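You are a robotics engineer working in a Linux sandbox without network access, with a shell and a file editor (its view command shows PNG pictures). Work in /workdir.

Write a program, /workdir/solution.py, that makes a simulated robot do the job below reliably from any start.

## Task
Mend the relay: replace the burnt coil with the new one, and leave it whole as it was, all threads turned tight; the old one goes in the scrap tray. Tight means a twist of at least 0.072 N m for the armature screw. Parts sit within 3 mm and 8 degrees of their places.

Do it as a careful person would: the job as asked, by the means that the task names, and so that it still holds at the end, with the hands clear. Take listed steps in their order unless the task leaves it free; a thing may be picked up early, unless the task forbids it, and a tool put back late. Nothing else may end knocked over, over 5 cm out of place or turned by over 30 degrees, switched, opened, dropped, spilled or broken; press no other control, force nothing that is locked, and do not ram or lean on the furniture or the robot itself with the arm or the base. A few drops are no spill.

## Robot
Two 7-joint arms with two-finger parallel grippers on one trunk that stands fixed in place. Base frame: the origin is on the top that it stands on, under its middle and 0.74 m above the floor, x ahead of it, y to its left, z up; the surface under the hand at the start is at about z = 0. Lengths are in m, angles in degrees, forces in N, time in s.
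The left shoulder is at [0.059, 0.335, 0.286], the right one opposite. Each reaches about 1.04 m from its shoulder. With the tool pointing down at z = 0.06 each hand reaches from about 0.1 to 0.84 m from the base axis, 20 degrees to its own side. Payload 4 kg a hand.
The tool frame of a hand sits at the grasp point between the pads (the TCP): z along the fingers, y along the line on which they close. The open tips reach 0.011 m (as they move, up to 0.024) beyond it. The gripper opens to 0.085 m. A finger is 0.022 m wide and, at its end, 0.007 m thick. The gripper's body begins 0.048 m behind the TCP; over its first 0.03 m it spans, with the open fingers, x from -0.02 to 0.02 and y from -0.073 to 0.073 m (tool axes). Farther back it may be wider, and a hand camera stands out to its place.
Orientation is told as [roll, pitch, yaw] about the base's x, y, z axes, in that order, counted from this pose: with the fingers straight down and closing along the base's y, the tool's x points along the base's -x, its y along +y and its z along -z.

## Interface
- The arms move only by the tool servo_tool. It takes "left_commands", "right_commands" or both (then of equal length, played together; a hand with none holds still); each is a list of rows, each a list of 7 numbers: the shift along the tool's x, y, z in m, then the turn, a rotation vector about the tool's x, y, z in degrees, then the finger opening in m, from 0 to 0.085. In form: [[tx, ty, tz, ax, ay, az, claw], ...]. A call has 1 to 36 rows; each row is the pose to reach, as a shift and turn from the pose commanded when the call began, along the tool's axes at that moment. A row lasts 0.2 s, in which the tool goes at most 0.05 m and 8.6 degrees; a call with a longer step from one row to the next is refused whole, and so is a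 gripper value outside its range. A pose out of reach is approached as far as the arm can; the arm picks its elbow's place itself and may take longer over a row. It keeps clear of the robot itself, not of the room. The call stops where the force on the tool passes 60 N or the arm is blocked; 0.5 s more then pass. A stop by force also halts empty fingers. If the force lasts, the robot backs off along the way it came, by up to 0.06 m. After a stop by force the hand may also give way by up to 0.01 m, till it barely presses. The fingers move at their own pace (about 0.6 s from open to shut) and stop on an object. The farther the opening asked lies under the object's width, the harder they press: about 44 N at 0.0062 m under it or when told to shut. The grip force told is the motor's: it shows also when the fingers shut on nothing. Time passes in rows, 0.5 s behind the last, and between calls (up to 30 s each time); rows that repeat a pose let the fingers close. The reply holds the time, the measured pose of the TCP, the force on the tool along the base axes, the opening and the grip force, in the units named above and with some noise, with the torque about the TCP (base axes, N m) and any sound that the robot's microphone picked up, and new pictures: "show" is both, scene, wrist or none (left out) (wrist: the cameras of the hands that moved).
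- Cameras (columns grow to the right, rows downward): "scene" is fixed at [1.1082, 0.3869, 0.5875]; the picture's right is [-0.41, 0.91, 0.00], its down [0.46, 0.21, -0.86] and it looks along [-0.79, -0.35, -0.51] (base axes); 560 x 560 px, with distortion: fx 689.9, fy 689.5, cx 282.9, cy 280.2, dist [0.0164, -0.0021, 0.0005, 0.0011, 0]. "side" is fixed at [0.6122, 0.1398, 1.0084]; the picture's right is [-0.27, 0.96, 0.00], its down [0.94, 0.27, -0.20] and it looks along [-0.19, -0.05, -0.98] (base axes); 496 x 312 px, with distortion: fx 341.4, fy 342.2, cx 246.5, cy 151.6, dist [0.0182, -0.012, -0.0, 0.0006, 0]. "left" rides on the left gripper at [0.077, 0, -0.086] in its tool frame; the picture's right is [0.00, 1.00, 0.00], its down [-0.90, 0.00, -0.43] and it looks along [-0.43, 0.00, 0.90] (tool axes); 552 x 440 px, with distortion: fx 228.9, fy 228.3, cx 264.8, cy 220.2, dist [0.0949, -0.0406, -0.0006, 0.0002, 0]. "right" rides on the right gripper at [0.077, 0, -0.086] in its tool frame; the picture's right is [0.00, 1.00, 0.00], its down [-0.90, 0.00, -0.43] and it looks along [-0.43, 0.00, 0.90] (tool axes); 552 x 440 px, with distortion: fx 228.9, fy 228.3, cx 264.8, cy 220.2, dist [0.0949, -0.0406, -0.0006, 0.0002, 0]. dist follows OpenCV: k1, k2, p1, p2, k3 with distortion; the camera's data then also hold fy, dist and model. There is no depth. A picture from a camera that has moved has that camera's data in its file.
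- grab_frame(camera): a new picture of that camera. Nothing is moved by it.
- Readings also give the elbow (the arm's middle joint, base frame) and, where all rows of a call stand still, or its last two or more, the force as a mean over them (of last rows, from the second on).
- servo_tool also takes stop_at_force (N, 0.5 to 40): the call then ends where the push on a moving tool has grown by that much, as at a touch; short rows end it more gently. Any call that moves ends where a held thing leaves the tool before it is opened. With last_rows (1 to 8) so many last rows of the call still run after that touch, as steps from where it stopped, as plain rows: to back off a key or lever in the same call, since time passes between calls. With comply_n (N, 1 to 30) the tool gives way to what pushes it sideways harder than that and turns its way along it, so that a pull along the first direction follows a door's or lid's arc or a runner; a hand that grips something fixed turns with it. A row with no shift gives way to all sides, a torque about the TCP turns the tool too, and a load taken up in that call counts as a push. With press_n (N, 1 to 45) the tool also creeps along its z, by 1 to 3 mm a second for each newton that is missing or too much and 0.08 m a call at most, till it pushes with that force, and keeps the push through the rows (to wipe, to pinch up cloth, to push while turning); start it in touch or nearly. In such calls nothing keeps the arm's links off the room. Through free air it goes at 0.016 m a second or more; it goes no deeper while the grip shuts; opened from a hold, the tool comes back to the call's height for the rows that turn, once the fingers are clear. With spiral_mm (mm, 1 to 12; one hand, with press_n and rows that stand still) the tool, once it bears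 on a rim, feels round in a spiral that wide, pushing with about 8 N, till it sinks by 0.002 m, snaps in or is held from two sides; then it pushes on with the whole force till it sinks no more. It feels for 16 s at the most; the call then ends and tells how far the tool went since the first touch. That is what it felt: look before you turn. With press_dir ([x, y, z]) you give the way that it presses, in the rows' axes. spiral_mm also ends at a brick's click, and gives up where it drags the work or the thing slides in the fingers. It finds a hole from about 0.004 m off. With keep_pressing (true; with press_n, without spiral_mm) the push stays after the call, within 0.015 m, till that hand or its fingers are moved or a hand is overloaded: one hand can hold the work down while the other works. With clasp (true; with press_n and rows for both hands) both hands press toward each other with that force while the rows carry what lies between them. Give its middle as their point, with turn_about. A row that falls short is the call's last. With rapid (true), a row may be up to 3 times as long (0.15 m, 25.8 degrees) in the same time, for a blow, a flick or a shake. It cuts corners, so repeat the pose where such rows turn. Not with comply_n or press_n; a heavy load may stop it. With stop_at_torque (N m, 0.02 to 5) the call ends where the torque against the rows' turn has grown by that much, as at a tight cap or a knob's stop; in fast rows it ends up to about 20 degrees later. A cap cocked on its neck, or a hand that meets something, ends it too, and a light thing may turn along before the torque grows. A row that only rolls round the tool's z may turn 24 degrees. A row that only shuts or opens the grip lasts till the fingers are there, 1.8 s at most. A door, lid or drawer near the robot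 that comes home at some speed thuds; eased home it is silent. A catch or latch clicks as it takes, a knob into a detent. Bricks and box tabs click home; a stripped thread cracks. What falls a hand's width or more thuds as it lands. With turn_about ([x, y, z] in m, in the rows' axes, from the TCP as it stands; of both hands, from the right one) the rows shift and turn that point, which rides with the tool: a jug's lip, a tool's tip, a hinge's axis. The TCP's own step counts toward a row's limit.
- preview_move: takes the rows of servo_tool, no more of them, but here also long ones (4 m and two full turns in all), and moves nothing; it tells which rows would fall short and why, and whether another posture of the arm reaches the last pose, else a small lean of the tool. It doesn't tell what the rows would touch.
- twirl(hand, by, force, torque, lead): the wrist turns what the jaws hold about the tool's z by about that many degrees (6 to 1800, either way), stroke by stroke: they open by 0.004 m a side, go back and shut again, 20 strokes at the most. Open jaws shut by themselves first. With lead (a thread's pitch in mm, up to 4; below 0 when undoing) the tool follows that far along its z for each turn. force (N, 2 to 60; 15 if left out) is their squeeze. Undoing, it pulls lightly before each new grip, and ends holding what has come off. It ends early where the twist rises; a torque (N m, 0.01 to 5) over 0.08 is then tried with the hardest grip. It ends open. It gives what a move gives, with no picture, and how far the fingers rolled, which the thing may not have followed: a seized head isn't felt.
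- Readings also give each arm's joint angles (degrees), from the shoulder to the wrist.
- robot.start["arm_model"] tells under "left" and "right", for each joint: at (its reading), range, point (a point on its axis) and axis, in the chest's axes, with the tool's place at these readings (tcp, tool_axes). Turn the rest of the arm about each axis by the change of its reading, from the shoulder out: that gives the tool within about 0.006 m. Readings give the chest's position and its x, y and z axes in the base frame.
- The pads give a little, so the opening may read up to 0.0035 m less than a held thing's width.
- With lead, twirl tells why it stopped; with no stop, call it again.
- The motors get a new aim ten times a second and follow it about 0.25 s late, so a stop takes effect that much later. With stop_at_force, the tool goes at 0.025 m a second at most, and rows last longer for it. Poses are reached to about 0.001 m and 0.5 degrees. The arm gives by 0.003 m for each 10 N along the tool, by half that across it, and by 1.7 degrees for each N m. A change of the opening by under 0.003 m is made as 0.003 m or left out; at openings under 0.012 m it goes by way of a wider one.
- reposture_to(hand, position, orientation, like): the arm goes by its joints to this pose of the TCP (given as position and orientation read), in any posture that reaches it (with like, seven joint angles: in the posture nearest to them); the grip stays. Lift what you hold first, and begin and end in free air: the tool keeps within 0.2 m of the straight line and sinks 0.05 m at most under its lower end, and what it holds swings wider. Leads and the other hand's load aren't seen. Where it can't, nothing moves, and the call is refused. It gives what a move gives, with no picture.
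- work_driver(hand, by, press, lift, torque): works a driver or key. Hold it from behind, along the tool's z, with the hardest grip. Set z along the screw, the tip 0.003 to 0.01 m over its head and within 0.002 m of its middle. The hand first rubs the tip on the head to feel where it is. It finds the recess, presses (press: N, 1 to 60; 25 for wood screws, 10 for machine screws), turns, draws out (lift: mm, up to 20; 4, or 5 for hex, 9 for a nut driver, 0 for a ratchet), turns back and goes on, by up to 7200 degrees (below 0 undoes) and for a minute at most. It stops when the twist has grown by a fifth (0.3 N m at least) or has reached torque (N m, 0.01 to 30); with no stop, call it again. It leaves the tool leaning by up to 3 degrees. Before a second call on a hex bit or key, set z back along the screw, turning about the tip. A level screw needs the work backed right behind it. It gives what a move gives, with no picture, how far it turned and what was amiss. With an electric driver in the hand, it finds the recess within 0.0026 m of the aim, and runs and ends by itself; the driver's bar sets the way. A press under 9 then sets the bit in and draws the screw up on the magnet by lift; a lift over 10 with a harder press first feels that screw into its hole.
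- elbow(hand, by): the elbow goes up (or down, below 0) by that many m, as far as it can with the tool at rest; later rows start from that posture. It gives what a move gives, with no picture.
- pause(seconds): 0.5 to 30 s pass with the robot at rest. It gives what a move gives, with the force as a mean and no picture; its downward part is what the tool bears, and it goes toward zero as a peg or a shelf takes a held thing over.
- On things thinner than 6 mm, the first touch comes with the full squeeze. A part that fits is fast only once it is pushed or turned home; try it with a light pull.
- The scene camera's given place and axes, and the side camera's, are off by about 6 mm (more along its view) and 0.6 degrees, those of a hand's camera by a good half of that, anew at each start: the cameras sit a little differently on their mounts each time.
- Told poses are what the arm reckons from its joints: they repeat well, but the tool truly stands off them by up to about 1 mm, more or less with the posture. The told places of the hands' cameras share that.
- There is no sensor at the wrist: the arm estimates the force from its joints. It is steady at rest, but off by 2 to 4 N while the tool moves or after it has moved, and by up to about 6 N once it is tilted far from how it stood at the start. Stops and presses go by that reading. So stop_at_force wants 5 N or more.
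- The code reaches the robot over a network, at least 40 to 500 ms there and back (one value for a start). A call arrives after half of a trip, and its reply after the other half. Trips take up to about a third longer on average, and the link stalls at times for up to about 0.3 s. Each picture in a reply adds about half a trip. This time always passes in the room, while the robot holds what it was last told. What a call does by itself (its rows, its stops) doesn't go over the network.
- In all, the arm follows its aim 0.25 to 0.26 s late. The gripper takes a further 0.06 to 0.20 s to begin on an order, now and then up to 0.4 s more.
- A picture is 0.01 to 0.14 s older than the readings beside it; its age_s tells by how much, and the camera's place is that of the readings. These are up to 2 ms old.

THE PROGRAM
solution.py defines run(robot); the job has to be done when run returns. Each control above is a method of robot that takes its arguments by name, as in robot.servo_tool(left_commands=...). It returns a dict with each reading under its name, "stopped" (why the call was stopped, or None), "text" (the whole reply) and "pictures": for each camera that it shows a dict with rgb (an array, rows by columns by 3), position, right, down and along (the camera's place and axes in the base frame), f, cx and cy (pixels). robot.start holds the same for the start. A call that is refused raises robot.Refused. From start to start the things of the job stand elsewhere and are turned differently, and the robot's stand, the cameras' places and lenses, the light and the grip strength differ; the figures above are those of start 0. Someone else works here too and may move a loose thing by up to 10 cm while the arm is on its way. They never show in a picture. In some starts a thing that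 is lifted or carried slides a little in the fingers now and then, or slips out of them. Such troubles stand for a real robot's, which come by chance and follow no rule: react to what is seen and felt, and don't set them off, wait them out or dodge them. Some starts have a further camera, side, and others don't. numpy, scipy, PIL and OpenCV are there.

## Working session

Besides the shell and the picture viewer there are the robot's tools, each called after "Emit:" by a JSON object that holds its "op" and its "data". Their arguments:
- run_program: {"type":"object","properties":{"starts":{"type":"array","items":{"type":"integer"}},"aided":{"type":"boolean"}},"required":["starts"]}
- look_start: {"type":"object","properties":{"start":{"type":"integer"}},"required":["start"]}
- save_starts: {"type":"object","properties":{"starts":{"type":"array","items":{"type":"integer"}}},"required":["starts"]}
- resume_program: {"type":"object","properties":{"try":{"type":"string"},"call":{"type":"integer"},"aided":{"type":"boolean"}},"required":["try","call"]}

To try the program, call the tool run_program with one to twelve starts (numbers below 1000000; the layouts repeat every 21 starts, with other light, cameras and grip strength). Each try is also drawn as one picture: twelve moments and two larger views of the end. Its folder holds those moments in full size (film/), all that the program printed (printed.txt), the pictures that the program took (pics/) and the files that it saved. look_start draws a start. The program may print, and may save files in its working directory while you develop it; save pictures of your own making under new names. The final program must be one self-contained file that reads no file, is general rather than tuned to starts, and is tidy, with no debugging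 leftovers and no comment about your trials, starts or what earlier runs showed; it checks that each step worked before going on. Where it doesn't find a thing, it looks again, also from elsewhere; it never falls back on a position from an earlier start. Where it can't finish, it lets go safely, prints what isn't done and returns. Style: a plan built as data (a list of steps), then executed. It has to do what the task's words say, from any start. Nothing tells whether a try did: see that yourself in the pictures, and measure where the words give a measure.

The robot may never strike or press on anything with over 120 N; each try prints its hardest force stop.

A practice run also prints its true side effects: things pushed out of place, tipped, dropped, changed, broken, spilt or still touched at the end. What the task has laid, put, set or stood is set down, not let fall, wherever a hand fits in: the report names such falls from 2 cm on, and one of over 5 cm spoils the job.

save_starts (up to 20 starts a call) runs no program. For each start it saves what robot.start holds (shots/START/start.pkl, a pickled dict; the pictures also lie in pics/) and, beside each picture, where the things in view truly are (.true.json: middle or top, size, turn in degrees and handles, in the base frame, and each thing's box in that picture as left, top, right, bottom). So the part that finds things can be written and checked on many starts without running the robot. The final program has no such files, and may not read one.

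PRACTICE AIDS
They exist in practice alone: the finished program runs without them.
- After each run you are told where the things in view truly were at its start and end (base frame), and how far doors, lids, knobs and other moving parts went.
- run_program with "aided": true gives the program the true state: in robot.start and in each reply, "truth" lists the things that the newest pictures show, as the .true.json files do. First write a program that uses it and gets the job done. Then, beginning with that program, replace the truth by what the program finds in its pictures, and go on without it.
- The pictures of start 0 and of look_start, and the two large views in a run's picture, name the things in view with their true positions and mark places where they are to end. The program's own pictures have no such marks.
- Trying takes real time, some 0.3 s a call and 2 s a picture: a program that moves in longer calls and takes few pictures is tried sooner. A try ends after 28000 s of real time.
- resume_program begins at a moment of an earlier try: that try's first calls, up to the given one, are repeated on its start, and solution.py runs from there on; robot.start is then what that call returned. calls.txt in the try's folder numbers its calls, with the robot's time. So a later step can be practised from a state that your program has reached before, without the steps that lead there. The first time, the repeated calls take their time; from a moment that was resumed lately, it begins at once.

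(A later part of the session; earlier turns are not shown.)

```bash
cd /workdir && cat dev/m_find.py dev/m_bench.py
```

```text
# ---------------------------------------------------------------- finding things

def best_of(fits):
    return max(fits, key=lambda fit: fit[0], default=(0, None))


def about(part, pose, change, axes=np.eye(3)):
    """The pose after a change that is given in these axes, about the part's middle."""
    pivot = frame(apply(pose, part.middle), axes)
    return pivot @ change @ inv(pivot) @ pose


def lean_of(pose):
    """The rotation vector that brings the pose's most upright axis to plumb."""
    axis = pose[:3, abs(pose[2, :3]).argmax()]
    return np.degrees(np.cross(axis * np.sign(axis[2]), (0, 0, 1)))


def pixel_size(view, point):
    return max(apply(inv(view.pose), point)[2], 0.05) / view.focal[0]


def ranked(part, view, poses, span, others=(), axes=np.eye(3)[:2]):
    """Each pose, shifted by up to span to where it looks most like the part, with that likeness; best first."""
    found = []
    for pose in poses:
        shifts = grid(span, 2.5 * pixel_size(view, apply(pose, part.middle)), axes)
        scores = view.likeness(part, pose, shifts, others)
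        found.append((scores.max(), frame(shifts[scores.argmax()]) @ pose))
    return sorted(found, key=lambda item: -item[0])


def refine(part, view, pose, freedom, others=(), axes=np.eye(3)):
    """The pose fitted to the edges, free by so much along and about the axes, and its likeness."""
    def place(x):
        return about(part, pose, nudge(x), axes)

    pose = place(fit_edges([(view, part.solids, place, [(part.unseen, pose), *others])], freedom, faint=part.faint))
    return view.likeness(part, pose, others=others)[0], pose


def turn_step(part, view, point):
    return min(15.0, math.degrees(5 * pixel_size(view, point) / norm(part.high - part.low) * 2))


def guesses(part, rest, view, top, near, radius):
    """Poses in this rest, turned every way, that put the part's mark on a patch of its colour (if it has one)."""
    mark = apply(rest, part.mark if part.colour else part.middle)
    if part.colour:
        found = [(view.on_level([pixel], top + mark[2])[0], area) for pixel, area in view.blobs(part.colour)]
        points = [p for p, area in found if 0.3 < math.sqrt(area) * pixel_size(view, p) / part.patch < 1.7]
    else:
        points = vec(*near[:2], top + mark[2]) + grid(min(radius, 0.15), 0.03)
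        points = points[view.sees(points)]
    period = part.period if abs(rest[2, 2]) > 0.99 else 360
    return [flat(*point, yaw) @ frame(-mark) @ rest for point in points if norm(point[:2] - near[:2]) < radius
            for yaw in np.arange(0, period, turn_step(part, view, point))]


def calibrate(hand, relay, views):
    """Find how the hand's camera sits on its mount from views of the relay; gives the relay's pose too."""
    pose, rows = relay.pose.copy(), []
    seen = np.concatenate([ranked(relay, view, [pose], 0.024)[0][1][:2, 3] for view in views])
    for R in (view.pose[:3, :3] for view in views):
        rows.append(np.c_[np.eye(2), np.outer(R[:2, 2], R[2, :2] / R[2, 2]) - R[:2, :2]])
    pose[0, 3], pose[1, 3], right, lower = np.linalg.lstsq(np.vstack(rows), seen, rcond=None)[0]
    hand.mount = hand.mount @ shift(right, lower)

    def through(view, x):
        return view.pose @ inv(nudge(x[6:])) @ inv(view.pose)

    for reaches, pads in (((7, 6, 5, 4, 3), []), ((4, 3, 2, 2), []), ((3, 3, 2, 1.5, 1.5), views[::2])):
        sightings = [(v, relay.solids, lambda x, v=v: through(v, x) @ pose @ nudge(x), [(relay.unseen, pose)])
                     for v in views]
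        sightings += [(v, PADS, lambda x, v=v: through(v, x) @ v.tool, None) for v in pads]
        x = fit_edges(sightings, [0.005, 0.005, 0.0015, 0, 0, 2] + [0.004] * 3 + [0.5] * 3, reaches)
        pose, hand.mount = pose @ nudge(x), hand.mount @ nudge(x[6:])
    return min(view.likeness(relay, pose)[0] for view in views), pose


def in_fingers(part, view, held):
    """The part's pose in the tool's frame, changed only if it has clearly slid or pivoted between the pads."""
    axes = view.tool[:3, :3]
    step = turn_step(part, view, view.tool[:3, 3])
    poses = [view.tool @ turn(y=a) @ held for a in np.arange(-round(35 / step), round(35 / step) + 1) * step]
    starts = [view.tool @ held] + [pose for _, pose in ranked(part, view, poses, 0.014, axes=axes.T[::2])[:3]]
    fits = [refine(part, view, pose, (0.003, 0.0005, 0.003, 0.5, 4, 0.5), axes=axes) for pose in starts]
    score, pose = best_of(fits)
    if score > max(view.likeness(part, starts[0])[0] + 0.13, part.sure):
        return inv(view.tool) @ pose
    return held


def pinched(part, held, round_side):
    """The part's pose in the tool's frame once the pads have centred and squared it."""
    normal = held[1, :3] * ((1, 1, 0) if round_side else abs(held[1, :3]) == abs(held[1, :3]).max())
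    R = rot(*np.degrees(np.cross(held[:3, :3] @ normal / norm(normal), (0, 1, 0)))) @ held[:3, :3]
    return frame(apply(held, part.middle) * (1, 0, 1) - R @ part.middle, R)


def driver_in_hand(tip):
    """The pose in the tool's frame of a driver that is held from behind and has its tip here."""
    return frame(tip, rot(*np.degrees([-tip[1], tip[0], 0]) / tip[2]) @ rot(0, 0, -90))


def locate_tip(sightings, tip):
    """Where the driver's tip is in a hand, from (view, that hand's pose) pairs, and how sure that is."""
    shaft, end = (BLADE[:2] + [Round(2.8, (back, -15.4), rims=(False, True))] for back in (-45, -20))
    shifts = grid(0.012, 0.001, np.eye(3))
    scores = np.mean([view.likeness(Part('shaft', shaft), tool @ driver_in_hand(tip), shifts @ tool[:3, :3].T)
                      for view, tool in sightings], 0)
    tip = tip + shifts[scores.argmax()]
    x = fit_edges([(view, end, lambda x, tool=tool: frame(x[3:]) @ tool @ driver_in_hand(tip + x[:3]), None)
                   for view, tool in sightings], [0.002] * 3 + [0.0007] * 3, (3, 2, 1.5, 1.5))
    return scores.max(), tip + x[:3]


def tab_contrast(view, side):
    """How clearly a row of three tabs shows under the edge of a coil's foot that faces along the side's x."""
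    across, height = np.meshgrid(np.linspace(-0.0095, 0.0095, 39), np.linspace(0.001, 0.005, 9))
    points = np.stack([np.full_like(across, 0.015), across, height], -1)
    profile = sample(view.soft, view.project(apply(side, points))).mean(0)
    u = across[0] / 0.0124
    terms = np.c_[np.cos(2 * np.pi * u), np.ones_like(u), u, u * u]
    return norm(np.linalg.lstsq(terms, profile, rcond=None)[0][0])


def plan_view(view, point, span):
    """The picture round a point as it would look from straight above, in steps of 0.1 mm."""
    offsets = grid(span, 0.0001)
    return sample(view.soft.mean(2), view.project(point + offsets).reshape(round(math.sqrt(len(offsets))), -1, 2))[..., 0]


def screw_head(view, near, model):
    """How well the screw's head, of which a plan view is given, shows on the level of a point near it, and where."""
    disc = np.linalg.norm(grid(0.0045, 0.0001), axis=1).reshape(model.shape) < 0.0045
    scores = cv2.matchTemplate(plan_view(view, near, 0.0105), model, cv2.TM_CCOEFF_NORMED, mask=disc.astype(np.float32))
    scores = np.nan_to_num(scores, nan=0, posinf=0)
    return scores.max(), near + grid(0.006, 0.0001)[scores.argmax()]


# ---------------------------------------------------------------- finding, taking and putting

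LEVEL = (0.004, 0.004, 0, 0, 0, 5)
FREE = (0.004, 0.004, 0.004, 5, 5, 5)
LEANS = [turn(14 * math.cos(a), 14 * math.sin(a)) for a in np.arange(8) * np.pi / 4]
AHEAD = vec(0.48, 0.1, 0)
STATIONS = [down((0.6, 0.17, 0.28), 10, -15), down((0.32, 0.17, 0.32)), down((0.36, 0.17, 0.33), 180)]
RIGHT_REST = down((0.42, -0.29, 0.42), 180)
DRIVER_GRIP = down((-0.019, 0, 0.026), 180)

# The TCP's height over an upright part's foot, the opening to come with and the width to expect.
GRIPS = {'cover': (0.05, WIDE, 0.055), 'armature': (0.0255, 0.045, 0.022),
         'burnt coil': (0.04, 0.055, 0.034), 'new coil': (0.026, 0.06, 0.036)}


class Bench:
    """What is known of the things on the table, and how the hands handle them."""

    def __init__(self, robot):
        self.link = Link(robot)
        self.left, self.right = Hand(self.link, 'left'), Hand(self.link, 'right')
        self.parts = make_parts()
        self.relay, self.cover, self.armature, self.burnt, self.coil, self.driver, self.tray = self.parts.values()
        self.overviews = []

    @property
    def top(self):
        return 0 if self.relay.pose is None else self.relay.pose[2, 3]

    def seat(self, part):
        return self.relay.pose @ SEATS[part.name]

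    def seated(self, part):
        """Whether the part's pose is that of its place in the relay."""
        if part.name not in SEATS:
            return False
        miss = inv(self.seat(part)) @ part.pose
        return norm(miss[:3, 3]) < 0.004 and miss[2, 2] > 0.99 and abs(wrap(heading(miss), part.period)) < 8

    def besides(self, part):
        return [p for p in self.parts.values() if p is not part and p.state != 'lost']

    def in_front(self, part, pose):
        """The shapes that may hide the part, leaving out the one that it is in."""
        def contains(other):
            point = apply(inv(other.pose) @ pose, part.middle)
            return (point > other.low).all() and (point < other.high).all()

        return [([*p.solids, *p.unseen], p.pose) for p in self.besides(part) if not contains(p)]

    def relief(self, part, margin):
        return Relief(self.besides(part), self.top, margin)

    # ------------------------------------------------------------ seeing

    def may_lean(self, part):
        return part.state in ('loose', 'lost') and part not in (self.relay, self.cover, self.tray)

    def fit(self, part, view, pose):
        """The likeness and pose of the part's edges in a view; it leans no other way unless it clearly does."""
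        others = self.in_front(part, pose)
        level = refine(part, view, pose, LEVEL, others)
        if not self.may_lean(part):
            return level
        tilted = refine(part, view, level[1], FREE, others)
        return tilted if tilted[0] > level[0] + 0.03 else level

    def match(self, part, view, pose):
        """The likeness and pose of the part in a view, close to this pose. A loose one may be raised or propped up."""
        others, centre = self.in_front(part, pose), apply(pose, part.middle)
        kinds, starts = [[pose]], [pose]
        if self.may_lean(part) and part is not self.driver:
            plumb, ray = about(part, pose, turn(*lean_of(pose))), centre - view.pose[:3, 3]
            foot = apply(plumb, part.points)[:, 2].min() - self.top
            low, between, high = (frame(ray * (height - foot) / ray[2]) @ plumb for height in (0, 0.004, 0.008))
            kinds += [[low], [high]] + [[about(part, between, lean) for lean in LEANS[i::2]] for i in (0, 1)]
        step = turn_step(part, view, centre)
        for kind in kinds:
            turned = [about(part, start, turn(z=step * i)) for start in kind for i in range(-2, 3)]
            starts.append(ranked(part, view, turned, 0.012, others)[0][1])
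        fits = [self.fit(part, view, start) for start in starts]
        return max(fits, key=lambda fit: fit[0] - 0.005 * min(norm(lean_of(fit[1])), 14))

    def search(self, part, view, near, radius, wrong=()):
        """The likeness and pose of what looks most like the part in a view, away from places known to be wrong."""
        relief, core, found = self.relief(part, 0.004), (part.points + part.middle) / 2, []

        def has_room(pose):
            in_relay = part.name in SEATS and norm((pose - self.seat(part))[:3, 3]) < 0.022
            return in_relay or relief.sunk(apply(pose, core)) < 0.01

        for rest in part.rests:
            poses, tried, fits = guesses(part, rest, view, self.top, near, radius), [*wrong] * 3, []
            if rest is STILL and part.colour and part.name in SEATS:
                poses.append(self.seat(part))
            for _, pose in ranked(part, view, poses, 0.015):
                centre = apply(pose, part.middle)
                if has_room(pose) and sum(norm(centre - other) < 0.03 for other in tried) < 3:
                    tried.append(centre)
                    fits.append(self.fit(part, view, pose))
                if len(fits) == 6:
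                    break
            score, pose = best_of(fits)
            if score > 0.5 * part.sure:
                score, pose = self.match(part, view, pose)
            found.append((score * (1 if rest is part.rests[0] else 0.85), pose))
        return best_of(found)

    def accept(self, part, score, pose):
        if score > part.sure:
            part.pose = pose
            part.state = 'fitted' if self.seated(part) else 'loose'
        return score > part.sure

    def vantages(self, point, distance, rolls):
        """Poses from which the left camera sees a point, the hand keeping to the open part of the table."""
        target = vec(max(point[0], 0.3), max(point[1], AHEAD[1]), point[2])
        poses = [self.left.aimed(target, distance, self.left.leaning(target, roll=roll)) for roll in rolls]
        return [pose for pose in poses if self.left.reaches(pose)]

    def find(self, part):
        """Look for a lost part, first around where it was, then all over the table; two views have to agree."""
        if part.state != 'lost':
            return
        left, wrong, plan = self.left, [], []
        self.make_room(left)
        left.opening = WIDE
        near = AHEAD if part.pose is None else vec(*part.centre[:2], self.top)
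        if part.pose is not None:
            plan = [(pose, near, 0.25) for pose in self.vantages(near, 0.33, (0, -70, 70))]
        if part is not self.cover or norm(near - self.relay.pose[:3, 3]) > 0.05:
            aside = [shift(0.04, 0.07) @ station @ turn(z=-40) for station in STATIONS]
            plan += [(pose, near if part is self.cover else AHEAD, 0.6) for pose in STATIONS[::-1] + aside]
        for station, around, radius in plan:
            left.go(station)
            score, pose = self.search(part, left.look(), around, radius, wrong)
            if score > 0.85 * part.sure:
                for vantage in self.vantages(apply(pose, part.middle), 0.24, (35, -35)):
                    left.go(vantage)
                    if self.accept(part, *self.match(part, left.look(), pose)):
                        return
                wrong.append(apply(pose, part.middle))
        if part is not self.cover or norm(near - self.relay.pose[:3, 3]) > 0.05:
            raise Stuck(f'the {part.name} is nowhere to be seen')
        part.pose, part.state = self.seat(part), 'fitted'

    def follow(self, part, view):
        """Bring the part's pose up to date from a view; gives how far it is from where it was thought to be."""
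        before = part.centre
        score, pose = self.match(part, view, part.pose)
        if score < part.sure:
            state, part.state = part.state, 'loose'
            wider, elsewhere = self.search(part, view, before, 0.16)
            if wider > max(part.sure, score + 0.1):
                pose = elsewhere
            elif score > 0.7 * part.sure:
                part.state = state
            else:
                part.lose()
                raise Retry(f'the {part.name} is not where it was')
        part.pose = pose
        return norm(part.centre - before)

    def measure(self, hand):
        """Look at the relay from all round, to learn its pose as this arm reckons it and how the camera sits."""
        self.make_room(hand)
        hand.opening = WIDE
        target, views = apply(self.relay.pose, (0, 0, 0.04)), []
        for roll, lean, distance in ((150, 10, 0.27), (60, 5, 0.2), (-30, 15, 0.2), (-120, 5, 0.2), (-120, 20, 0.28)):
            goal = hand.aimed(target, distance, hand.leaning(target, lean, roll))
            if not views:
                hand.go(goal)
            views.append(hand.look(goal))
        mount = hand.mount
        score, pose = calibrate(hand, self.relay, views)
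        if score < self.relay.sure:
            hand.mount = mount
            raise Retry(f'the {hand.side} camera does not show the relay clearly')
        if hand is self.left:
            self.relay.pose = pose
            for part in self.parts.values():
                if part.state == 'fitted':
                    part.pose = self.seat(part)
        else:
            hand.offset = hand.offset + (pose - self.relay.pose)[:3, 3]
        return views

    # ------------------------------------------------------------ handling

    def make_room(self, hand):
        """Take the other hand out of this one's way."""
        if hand is self.left:
            other, goal = self.right, RIGHT_REST
        else:
            other, goal = self.left, down((0.48, self.relay.pose[1, 3] + 0.33, 0.3), 180)
        if norm((other.pose - goal)[:3, 3]) > 0.02:
            other.rise(0.2)
            if other is self.right:
                if other.pose[0, 3] > 0.3:
                    other.rise(0.34)
                else:
                    other.travel(down((0.36, -0.08, 0.36), 180))
            other.travel(goal)

    def best(self, hand, goals, width, part):
        """Which of these tool poses, given in order of preference, the arm takes with the least trouble."""
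        relief, points = self.relief(part, 0.006), hand_points(width)

        def trouble(i):
            return (not hand.reaches(goals[i]), max(math.ceil(relief.sunk(apply(goals[i], points)) / 0.004), 0),
                    hand.cramped(goals[i]))

        return min(range(len(goals)), key=trouble)

    def grips(self, hand, part):
        """Ways to take the part as it lies: tool poses, the opening to come with and the width to expect."""
        pose = part.pose
        if part is self.driver:
            grip = pose @ inv(part.rests[0]) @ DRIVER_GRIP
            return [grip @ turn(z=roll) @ turn(y=lean) for lean in (0, 25, -25) for roll in (0, 180)], 0.06, 0.028
        height, opening, width = GRIPS[part.name]
        if pose[2, 2] < 0.8:
            ups = [pose[:3, 2]] if pose[2, 2] > -0.6 else [pose[:3, 1], -pose[:3, 1]]
            point = part.centre if part is self.armature else apply(pose, (0, 0, 0.032))
            goals = [down(point, math.degrees(math.atan2(-up[1], -up[0])), -30) for up in ups]
            floor = max(self.top, apply(pose, part.points)[:, 2].min()) + 0.002
            width = 0.07 if part is self.armature else 0.034
            lowest = apply(goals[0], hand_points(width))[:, 2].min()
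            return [goal @ shift(z=min(lowest - floor, 0) / 0.87) for goal in goals], min(width + 0.026, WIDE), width
        if part.state == 'loose' and part in (self.coil, self.burnt):
            point = apply(pose, (0, 0, 0.033))
            return [frame(point, rot(0, 0, swing) @ hand.leaning(point)) @ shift(z=-0.006)
                    for swing in (0, 25, -25, 55, -55, 90, -90, 180)], 0.06, 0.034
        yaws = (0, 180) if (part is self.armature) == (pose[0, 0] > 0) else (180, 0)
        return [pose @ down((0, 0, height), yaw) for yaw in yaws], opening, width

    def pick(self, hand, part):
        """Close the hand on the part, following it with the camera on the way in."""
        self.find(part)
        self.make_room(hand)
        goals, opening, width = self.grips(hand, part)
        state, fixed = part.state, part.state == 'fitted' and part is not self.armature
        proper = state == 'fitted' or state == 'parked' and part is self.driver
        choice = 0 if proper else self.best(hand, goals, opening, part)

        def goal():
            return self.grips(hand, part)[0][choice]

        def look(*goals, **options):
            view = hand.look(*goals, **options)
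            if self.follow(part, view) > 0.02 or part.state != state:
                raise Retry(f'the {part.name} has been moved')

        hand.opening = WIDE
        hand.go(goal() @ shift(z=-0.14))
        if not fixed:
            look()
        hand.opening = opening
        if not fixed:
            look(goal() @ shift(z=-0.05), **({} if proper else {'stop_at_force': 15}))
        hand.move(goal() @ shift(z=-0.05), rest=1)
        if not hand.advance(goal() @ shift(z=-0.001)):
            if not fixed:
                part.lose()
            raise Retry(f'the fingers met something on their way to the {part.name}')
        hand.settle(goal())
        if not fixed:
            look()
            if norm((goal() - hand.pose)[:3, 3]) > 0.006:
                raise Retry(f'the {part.name} has shifted')
        if not hand.close(width):
            part.lose()
            raise Retry(f'the grip on the {part.name} is not right')
        round_side = part is self.driver or state == 'loose' and part in (self.coil, self.burnt)
        hand.take(part, pinched(part, inv(hand.pose) @ part.pose, round_side))

    def review_hold(self, hand):
        if hand.part in (self.armature, self.burnt, self.coil):
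            hand.held = in_fingers(hand.part, hand.look(), hand.held)

    def carry(self, hand, *goals):
        """Take what the hand holds to above the last goal, as low as the other things allow."""
        relief = self.relief(hand.part, 0.016)
        points = np.vstack([apply(hand.held, hand.part.points), hand_points(hand.width)])
        poses = [hand.pose] + hand.path(goals, 0.02, 7)
        heights = []
        for pose in poses:
            body = apply(pose, points)
            heights.append(pose[2, 3] + max(relief.sunk(body) + 0.016, self.top + 0.026 - body[:, 2].min()))
        heights[0], heights[-1] = max(heights[0], poses[0][2, 3]), max(heights[-1], poses[-1][2, 3] + 0.02)
        hill = np.minimum(np.maximum.accumulate(heights), np.maximum.accumulate(heights[::-1])[::-1])
        hand.move(*(at_height(pose, hill[max(i - 1, 0):i + 2].max()) for i, pose in enumerate(poses)), rest=1)

    def hover(self, hand, place):
        """Carry the held part over a place; gives the hand's pose that puts it there."""
        self.carry(hand, place @ inv(hand.held))
        held = hand.held
        self.review_hold(hand)
        if hand.held is not held:
            self.carry(hand, place @ inv(hand.held))
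        return place @ inv(hand.held)

    def bring(self, hand, place):
        """Carry the held part over a place and lower it till it touches; gives how much too high it stands."""
        return hand.lower(self.hover(hand, place))

    def release(self, hand, state, pose):
        """Let go, back off and give a view of the part."""
        part = hand.part
        hand.let_go()
        part.state, part.pose = state, pose
        hand.back_off(0.05)
        hand.opening = WIDE
        return hand.look(hand.pose @ shift(z=-0.04))

    def spot(self, part, tried):
        """A bare place on the open side of the relay, near the one that suits this part and away from those tried."""
        x, y = self.relay.pose[:2, 3]
        wish = {self.coil: (0.48, y + 0.19), self.cover: (0.62, y + 0.2), self.armature: (x + 0.03, y + 0.1),
                self.burnt: (x - 0.06, y + 0.11), self.driver: (0.36, y + 0.13)}[part]
        wish = vec(*wish, self.top)
        reliefs = [(self.relief(part, margin), weight) for margin, weight in ((0.005, 3), (0.02, 0.3), (0.035, 0.1))]
        reach = norm((part.high - part.low)[:2] if part is self.cover else part.high - part.low) / 2 + 0.005
        disc = np.array([p for p in grid(reach, 0.006) if norm(p) < reach])

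        def cost(spot):
            points = spot + disc
            seen = [view.clutter(points) for view in self.overviews if view.sees(points).all()]
            crowded = sum(weight for relief, weight in reliefs if relief.sunk(points) > 0.003)
            return norm(spot - wish) + 3 * min(seen, default=0.05) + crowded + sum(norm(spot - t) < 0.05 for t in tried)

        return min((s for s in wish + grid(0.24, 0.02) if 0.085 < s[1] - y < 0.225 and 0.35 < s[0] < 0.72), key=cost)

    def set_down(self, hand):
        """Put the held part on a bare spot, as nearly upright as the grip allows."""
        part, tried, high = hand.part, [], 0
        self.review_hold(hand)
        for rest in (part.rests[0], turn(x=90), turn(x=-90), turn(y=90), turn(y=-90), turn(x=180)):
            tool = rest @ inv(hand.held)
            if tool[2, 2] < -0.35 and tool[2, 0] > -0.7:
                break
        lowest = min(apply(rest, part.points)[:, 2].min(), apply(tool, hand_points(hand.width))[:, 2].min() + 0.001)
        origin = frame(-vec(*apply(rest, part.middle)[:2], lowest)) @ rest
        for _ in range(3):
            tried.append(self.spot(part, tried))
            places = [flat(*tried[-1], yaw + 45 * (part is self.coil)) @ origin for yaw in (0, 90, 180, 270)]
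            places.sort(key=lambda place: norm(rotvec(place @ inv(hand.pose @ hand.held))))
            place = places[self.best(hand, [place @ inv(hand.held) for place in places], hand.width + 0.02, part)]
            before, high = high, self.bring(hand, place)
            if high < 0.004 or abs(high - before) < 0.002:
                break
        place = shift(z=self.top - apply(place, part.points)[:, 2].min()) @ place
        self.follow(part, self.release(hand, 'parked' if rest is STILL else 'loose', place))
```

```bash
cd /workdir && cat dev/m_job.py
```

```text
# ---------------------------------------------------------------- the job

SCREW_X = -0.025
HALF_PITCH = 0.00035
# Heights over the table of a driver's tip that sits in the screw.
TIGHT, HALFWAY, UNDONE = 0.081, 0.0833, 0.0854
# The top of the undone screw's head in the armature's frame: standing on its post, and hanging free.
STANDING_HEAD, HANGING_HEAD = vec(-0.033, 0, 0.0115), vec(-0.033, 0, 0.0058)
TIP = vec(0, 0, 0.168)
HANDLE_WIDTH = 0.0285
AIMS = 0.001 * np.array([(0, 0), (1, 0), (-1, 0), (0, 1), (0, -1), (0, 0), (2, 0), (-2, 0), (0, 2), (0, -2)])


class Job(Bench):
    """The steps of the repair. Each one can be begun again after a setback."""

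    def __init__(self, robot):
        super().__init__(robot)
        self.level = TIGHT
        self.driver_place = self.tab_trust = self.head_picture = None
        self.screw_found = self.snapped = False

    def survey(self):
        left = self.left
        self.make_room(left)
        self.overviews = []
        for station in STATIONS:
            left.go(station)
            self.overviews.append(left.look())
        self.spot_out(self.relay, self.overviews)
        views = self.overviews + self.measure(left)[::4]
        for part in (self.cover, self.armature, self.burnt):
            part.pose, part.state = self.seat(part), 'fitted'
        for part in (self.tray, self.driver, self.coil):
            self.spot_out(part, views)

    def spot_out(self, part, views):
        part.lose()
        if not self.accept(part, *best_of(self.search(part, view, AHEAD, 0.6) for view in views)):
            self.find(part)

    def measure_relay(self):
        self.measure(self.left)
        self.measure(self.right)

    # ------------------------------------------------------------ the parts

    def lift(self, part):
        """Take a part in the left hand and draw it off what it stands on."""
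        left = self.left
        self.find(part)
        screwed_on = part is self.armature and part.state == 'fitted'
        self.pick(left, part)
        if screwed_on or part is self.armature and self.head_picture is None:
            under = self.seat(part) if screwed_on else part.pose
            self.head_picture = plan_view(left.view, apply(under, STANDING_HEAD), 0.0045)
        if not screwed_on:
            left.slide(0.012, 0.002)
            return
        gripped = left.pose
        stopped = left.slide(0.012, 0.001, stop_at_force=8)['stopped']
        if not stopped:
            self.review_hold(left)
        if stopped or apply(inv(self.relay.pose) @ left.pose @ left.held, (-0.033, 0, 0))[2] < 0.08:
            left.advance(gripped)
            self.release(left, 'fitted', self.seat(part))
            raise Unscrew('the screw still holds the armature')

    def set_aside(self, name):
        part = self.parts[name]
        for _ in range(4):
            if part.state == 'parked':
                return
            self.lift(part)
            self.set_down(self.left)
        raise Retry(f'the {name} does not stand')

    def ready_coil(self):
        """Stand the new coil on the table, and turn its frame so that its tabs are on the y sides."""
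        left, coil = self.left, self.coil
        if coil.state == 'parked' and self.tab_trust is not None:
            return
        self.tab_trust = None
        self.set_aside(coil.name)
        contrast, first = {}, 225 + wrap(heading(coil.pose) - 225, 90)
        for yaw in (first, first + 90):
            goal = left.aimed(apply(coil.pose, (0, 0, 0.015)), 0.17, facing(0, -40, yaw))
            goal[2, 3] += max(self.relief(None, 0.01).sunk(apply(goal, hand_points(WIDE))) + 0.01, 0)
            if not contrast:
                left.go(goal)
            view = left.look(goal)
            if self.follow(coil, view) > 0.01 or coil.state != 'parked':
                raise Retry('the new coil has been moved')
            side = 90 * round((yaw + 180 - heading(coil.pose)) / 90)
            contrast[side % 180] = tab_contrast(view, coil.pose @ turn(z=side)) + 0.03
        left.back_off(0.04)
        self.tab_trust = min(abs(math.log(contrast[90] / contrast[0])), 2)
        if contrast[0] > contrast[90]:
            coil.pose = coil.pose @ turn(z=90)

    def in_tray(self, part):
        point = apply(inv(self.tray.pose), part.centre)
        return (abs(point) < (0.055, 0.04, 0.04)).all()

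    def scrap_coil(self):
        left, burnt, tray = self.left, self.burnt, self.tray
        self.find(tray)
        self.find(burnt)
        if self.in_tray(burnt):
            return
        if burnt.state != 'fitted':
            self.set_aside(burnt.name)
        self.lift(burnt)

        def place():
            square = flat(*tray.pose[:3, 3], wrap(heading(tray.pose), 180)) @ shift(0.015, 0, 0.004)
            return self.facing_left_arm(square)

        via = [down((self.relay.pose[0, 3] - 0.09, self.relay.pose[1, 3], 0.1), 180)]
        for _ in range(3):
            self.carry(left, *via, shift(z=0.04) @ place() @ inv(left.held))
            via = []
            if self.follow(tray, left.look()) < 0.008:
                break
        if abs(self.bring(left, place())) > 0.009:
            tray.lose()
            raise Retry('the burnt coil did not reach the floor of the tray')
        self.follow(burnt, self.release(left, 'parked', place()))
        if not self.in_tray(burnt):
            raise Retry('the burnt coil is not in the tray')

    def facing_left_arm(self, place):
        """The place of a held part that is the same both ways round, the way that has the camera on the far side."""
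        return place if (place @ inv(self.left.held))[0, 0] > 0 else place @ turn(z=180)

    def too_high(self, place):
        return (self.left.pose @ self.left.held - place)[2, 3]

    def confirm_seated(self, part, place):
        self.follow(part, self.release(self.left, 'fitted', place))
        miss = inv(place) @ part.pose
        if part.state != 'fitted' or norm(miss[:2, 3]) > 0.0027 or abs(heading(miss)) > 6:
            part.state = 'loose'
            raise Retry(f'the {part.name} does not sit in its place')

    def fit_coil(self):
        left, coil = self.left, self.coil
        self.find(coil)
        if coil.state == 'fitted':
            return
        self.ready_coil()
        self.lift(coil)
        seat = self.facing_left_arm(self.seat(coil))
        if self.bring(left, seat) > 0.003:
            left.press(8, spiral_mm=4)
        left.press(12)
        if self.too_high(seat) > 0.0025:
            self.tab_trust -= 1.5
            if self.tab_trust < 0:
                self.tab_trust, left.held = 1, left.held @ turn(z=90)
            raise Retry('the new coil does not go into its socket')
        self.confirm_seated(coil, seat)

    def lead_screw_in(self, goal, hole):
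        """Bring the screw, which hangs loose in the held armature, into the hole in its post."""
        left = self.left
        left.move(shift(z=0.02) @ goal, shift(z=0.009) @ goal, step=0.003, rest=1)
        for _ in range(8):
            view, near = left.look(), apply(self.armature.pose, HANGING_HEAD)
            score, head = screw_head(view, near, self.head_picture)
            if score < 0.4 or norm(head - near) > 0.0045:
                head = near
            error = vec(*(hole - head)[:2], goal[2, 3] + 0.009 - left.pose[2, 3])
            if norm(error[:2]) < 0.0004 and abs(error[2]) < 0.001:
                break
            left.hop(0.8 * error)
        left.slide(-0.0045, 0.001)
        left.settle(at_height(goal, left.pose[2, 3]))

    def fit_armature(self):
        left, armature = self.left, self.armature
        self.find(armature)
        if armature.state == 'fitted':
            return
        self.set_aside(armature.name)
        self.lift(armature)
        seat = self.seat(armature)
        goal, hole = self.hover(left, seat), apply(seat, STANDING_HEAD)
        self.lead_screw_in(goal, hole)
        if left.touch_down(goal[2, 3]) > 0.003:
            raise Retry('the armature does not lie down on its posts')
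        score, head = screw_head(left.look(), hole, self.head_picture)
        if score < 0.4 or norm(head - hole) > 0.002:
            raise Retry('the screw does not stand in its hole')
        self.level, self.screw_found = UNDONE, False
        self.confirm_seated(armature, seat)

    def snap(self, forces):
        self.snapped = any('heard: snap' in self.left.press(force)['text'] for force in forces)

    def fit_cover(self):
        left, cover = self.left, self.cover
        if self.snapped:
            return
        self.find(cover)
        if cover.state != 'fitted':
            self.set_aside(cover.name)
        self.lift(cover)
        seat = self.facing_left_arm(self.seat(cover))
        if self.bring(left, seat) > 0.004:
            left.press(8, spiral_mm=5)
        if self.too_high(seat) > 0.008:
            raise Retry('the cover does not go over the relay')
        self.snap((15, 23, 30))
        if not self.snapped and self.too_high(seat) > 0.004:
            raise Retry('the cover does not go onto the base')
        self.release(left, 'fitted', seat)
        if not self.snapped:
            self.push_cover_home()

    def push_cover_home(self):
        """Press on the cover's top with the shut fingers."""
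        left = self.left
        touch = self.seat(self.cover) @ down((0, 0, self.cover.high[2] + 0.023), 180)
        left.opening = 0
        left.move(shift(z=0.03) @ touch, rest=4)
        left.advance(shift(z=-0.003) @ touch)
        self.snap((20, 35, 45))
        high = (left.pose - touch)[2, 3]
        left.slide(0.04, 0.01)
        if not self.snapped and high > 0.001:
            raise Retry('the cover does not snap on')

    # ------------------------------------------------------------ the driver

    @property
    def wielding(self):
        """Whether the left hand holds the driver from behind."""
        return self.left.part is self.driver and self.left.held[2, 2] > 0.9

    def meeting(self):
        """The poses of the right and the left hand in which they pass the driver."""
        right = frame((0.35, self.relay.pose[1, 3] + 0.15, 0.15), rot(0, 0, 8) @ rot(45, 0, 0) @ facing(0, 0, 90))
        return right, right @ inv(DRIVER_GRIP) @ self.driver.rests[0] @ inv(driver_in_hand(TIP))

    def hand_over(self, giver, taker, goal, held):
        taker.move(goal @ shift(z=-0.06), rest=1)
        arrived = taker.advance(goal)
        if arrived:
            taker.settle(goal)
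        giver.check_hold()
        if not (arrived and taker.close(HANDLE_WIDTH)):
            raise Retry(f'the {taker.side} hand did not get hold of the driver')
        taker.take(self.driver, held)
        giver.let_go()

    def fetch_driver(self):
        """The right hand picks the driver up across its handle and passes it to the left one."""
        left, right, driver = self.left, self.right, self.driver
        give, take = self.meeting()
        self.find(driver)
        lying = driver.pose @ inv(driver.rests[0])
        driver.pose, driver.state = flat(*lying[:2, 3], self.top, heading(lying)) @ driver.rests[0], 'parked'
        self.pick(right, driver)
        self.driver_place = right.pose @ right.held
        right.slide(0.01, 0.002)
        right.rise(0.15)
        right.travel(give)
        right.settle(give)
        left.opening = 0.05
        left.travel(take @ shift(z=-0.1))
        self.hand_over(right, left, take, driver_in_hand(TIP))

    def gauge_tip(self):
        """Measure with the right camera where the driver's tip is in the left hand."""
        left, right = self.left, self.right
        give, take = self.meeting()
        if norm((left.pose - take)[:3, 3]) > 0.02:
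            left.slide(0.04, 0.01)
            left.travel(shift(z=0.06) @ take)
            left.move(take)
        if norm((right.pose - give)[:3, 3]) > 0.12:
            right.opening = 0.06
            right.travel(at_height(give @ shift(z=-0.14), 0.33))
            right.move(give @ shift(z=-0.14))
        right.move(give @ shift(z=-0.07), give @ shift(0.06, 0, -0.07))
        sightings = []
        for rolls in ((90,), (0, -90), (0,)):
            left.move(*(take @ turn(z=roll) for roll in rolls), rest=2)
            sightings.append((right.look(), left.pose))
        score, tip = best_of(locate_tip(sightings, left.held[:3, 3] + (0, 0, dz)) for dz in (0, -0.012, 0.012))
        right.move(give @ shift(z=-0.07))
        if score < 0.28:
            raise Retry('the right camera does not show the driver\'s tip')
        left.held = driver_in_hand(tip)

    def return_driver(self):
        """Lay the driver back where it was taken from, out of whichever hand, or from where it has fallen."""
        left, right, driver = self.left, self.right, self.driver
        if self.wielding:
            self.gauge_tip()
            give, take = self.meeting()
            slid = TIP - left.held[:3, 3]
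            closer = min(slid[2], 0.008)
            offer = take @ shift(0.28 * slid[0], 0.28 * slid[1], closer)
            left.move(offer, rest=1)
            left.settle(offer)
            self.hand_over(left, right, give, shift(x=closer - slid[2]) @ inv(DRIVER_GRIP) @ driver.rests[0])
            left.move(offer @ shift(z=-0.1), step=0.03)
        elif self.driver_place is None:
            return
        elif right.part is None:
            self.find(driver)
            if not any(right.reaches(goal @ shift(z=-0.14)) for goal in self.grips(right, driver)[0]):
                self.lift(driver)
                self.set_down(left)
            self.pick(right, driver)
            if self.armature.state == 'fitted':
                self.armature.lose()
        self.make_room(right)
        if right.pose[2, 3] > 0.1:
            right.travel(at_height(self.driver_place @ inv(right.held), 0.15))
        self.bring(right, self.driver_place)
        self.follow(driver, self.release(right, 'parked', self.driver_place))
        if norm(driver.centre - apply(self.driver_place, driver.middle)) > 0.025:
            raise Retry('the driver does not lie in its place')
        self.driver_place = None

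    def stroke(self, sense, aim, force):
        """Set the tip on the screw and turn it; gives the tip's height while it presses, and whether the screw is tight."""
        left, tip = self.left, self.left.held[:3, 3]
        goal = self.relay.pose @ down((SCREW_X + aim[0], aim[1], self.level + 0.008), 150 + 90 * sense) @ frame(-tip)
        if norm((left.pose - goal)[:2, 3]) > 0.03:
            self.make_room(left)
            left.move(shift(z=0.07) @ left.pose)
            left.travel(shift(z=0.06) @ goal)
        left.move(goal, step=0.01, rest=1)
        left.settle(goal, tip)
        wrist = left.read('joint angles')[6]

        def twist(degrees, rows, torque):
            steps = [STILL] * 5 + [turn(z=sense * degrees * (i + 1) / rows) for i in range(rows)]
            stop = {'stop_at_torque': torque} if sense > 0 else {}
            return 'torque' in (left.send(steps, press_n=force, turn_about=tip.tolist(), **stop)['stopped'] or '')

        stopped = twist(90 if sense > 0 and self.level < TIGHT + 0.0008 else 179.9, 22, 0.3)
        level = apply(inv(self.relay.pose) @ left.pose, tip)[2]
        tight = stopped and twist(24, 12, 0.25)
        left.slide(0.008, 0.003)
        back = np.clip(left.arm.sense * (wrist - left.read('joint angles')[6]), -179.9, 179.9)
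        left.send([turn(z=back * min(i + 1, 9) / 9) for i in range(10)])
        return level, tight

    def strokes(self, sense):
        """Work the screw. After each stroke with the tip in the recess, give its heights since it was last gauged."""
        levels, misses, aim, stalls = [], [], 0, 0
        self.gauge_tip()
        for _ in range(70):
            level, tight = self.stroke(sense, AIMS[aim % len(AIMS)], min(6 + 3 * stalls, 12))
            change = level - self.level + sense * HALF_PITCH
            if abs(change) < 0.001 if levels else change < 0.0016:
                self.level, misses = level, []
                levels.append(level)
                yield levels, tight
                idle = len(levels) > 6 and sense * (levels[-7] - level) < 0.0005
                if not idle or sense < 0 and level > HALFWAY:
                    continue
                stalls, aim = stalls + 1, aim + 1
                if sense > 0 and level > HALFWAY and stalls > 1:
                    raise Unscrew('the screw does not find its thread')
            elif not levels:
                misses.append(level)
                aim += 1
                if len(misses) < 5:
                    continue
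                self.level, misses = min(misses), []
            self.gauge_tip()
            levels = []
        raise Retry('the screw does not follow the driver')

    def undo_screw(self):
        if not self.wielding:
            self.return_driver()
            self.find(self.armature)
            if self.armature.state != 'fitted':
                return
            self.fetch_driver()
        needed = (UNDONE - self.level) / HALF_PITCH + 2
        for count, (levels, _) in enumerate(self.strokes(-1), 1):
            if count >= needed and len(levels) > 3 and levels[-1] > HALFWAY and levels[-1] - levels[-4] < 0.0006:
                return

    def tighten_screw(self):
        if not self.wielding:
            self.return_driver()
            self.fit_armature()
            self.fetch_driver()
        was_tight = False
        for levels, tight in self.strokes(1):
            self.screw_found |= levels[-1] > HALFWAY
            if not self.screw_found:
                self.level = UNDONE
                raise Retry('the driver does not meet the screw')
            if tight and was_tight:
                if levels[-1] > HALFWAY:
                    raise Unscrew('the screw binds before it is down')
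                return
            was_tight = tight

    # ------------------------------------------------------------ setbacks and the end

    def recover(self):
        """Draw the empty hands back, and put down what the hands hold but for a driver that is at work."""
        for hand in (self.right, self.left):
            if hand.part is None and hand.pose[2, 3] < 0.22:
                if hand.opening == 0:
                    hand.let_go()
                hand.back_off(0.09)
        if self.right.part:
            self.return_driver()
        if self.left.part and not self.wielding:
            self.set_down(self.left)

    def clear_hands(self):
        self.make_room(self.left)
        self.make_room(self.right)

    def give_up(self):
        def lay_down(hand):
            if hand.part:
                hand.advance(at_height(hand.pose, self.top + 0.025))
                hand.let_go()
            hand.rise(SAFE_HEIGHT)

        for action in (self.recover, self.return_driver, lambda: lay_down(self.left), lambda: lay_down(self.right)):
            try:
                action()
            except (Retry, Stuck, self.link.robot.Refused):
                continue


PLAN = [
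    ('look the table over', Job.survey),
    ('stand the new coil ready', Job.ready_coil),
    ('take the cover off', Job.set_aside, 'cover'),
    ('measure the open relay', Job.measure_relay),
    ('undo the armature screw', Job.undo_screw),
    ('put the screwdriver back', Job.return_driver),
    ('take the armature off', Job.set_aside, 'armature'),
    ('put the burnt coil in the scrap tray', Job.scrap_coil),
    ('fit the new coil', Job.fit_coil),
    ('put the armature on', Job.fit_armature),
    ('tighten the armature screw', Job.tighten_screw),
    ('put the screwdriver back again', Job.return_driver),
    ('snap the cover on', Job.fit_cover),
    ('take the hands clear', Job.clear_hands),
]
MOST_SETBACKS = 8


def run(robot):
    job, setbacks = Job(robot), [0] * len(PLAN)
    index, troubled = 0, False
    while index < len(PLAN):
        text, action, *arguments = PLAN[index]
        try:
            if troubled:
                job.recover()
            action(job, *arguments)
            index, troubled = index + 1, False
        except (Retry, Stuck, robot.Refused) as trouble:
            print(f'{text}: {trouble}')
            setbacks[index] += 1
            if isinstance(trouble, Stuck) or setbacks[index] > MOST_SETBACKS:
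                job.give_up()
                print('Not done:', '; '.join(step[0] for step in PLAN[index:]))
                return
            if isinstance(trouble, Unscrew):
                index = [step[1] for step in PLAN].index(Job.undo_screw)
            troubled = True
    print('The relay is mended.')
```

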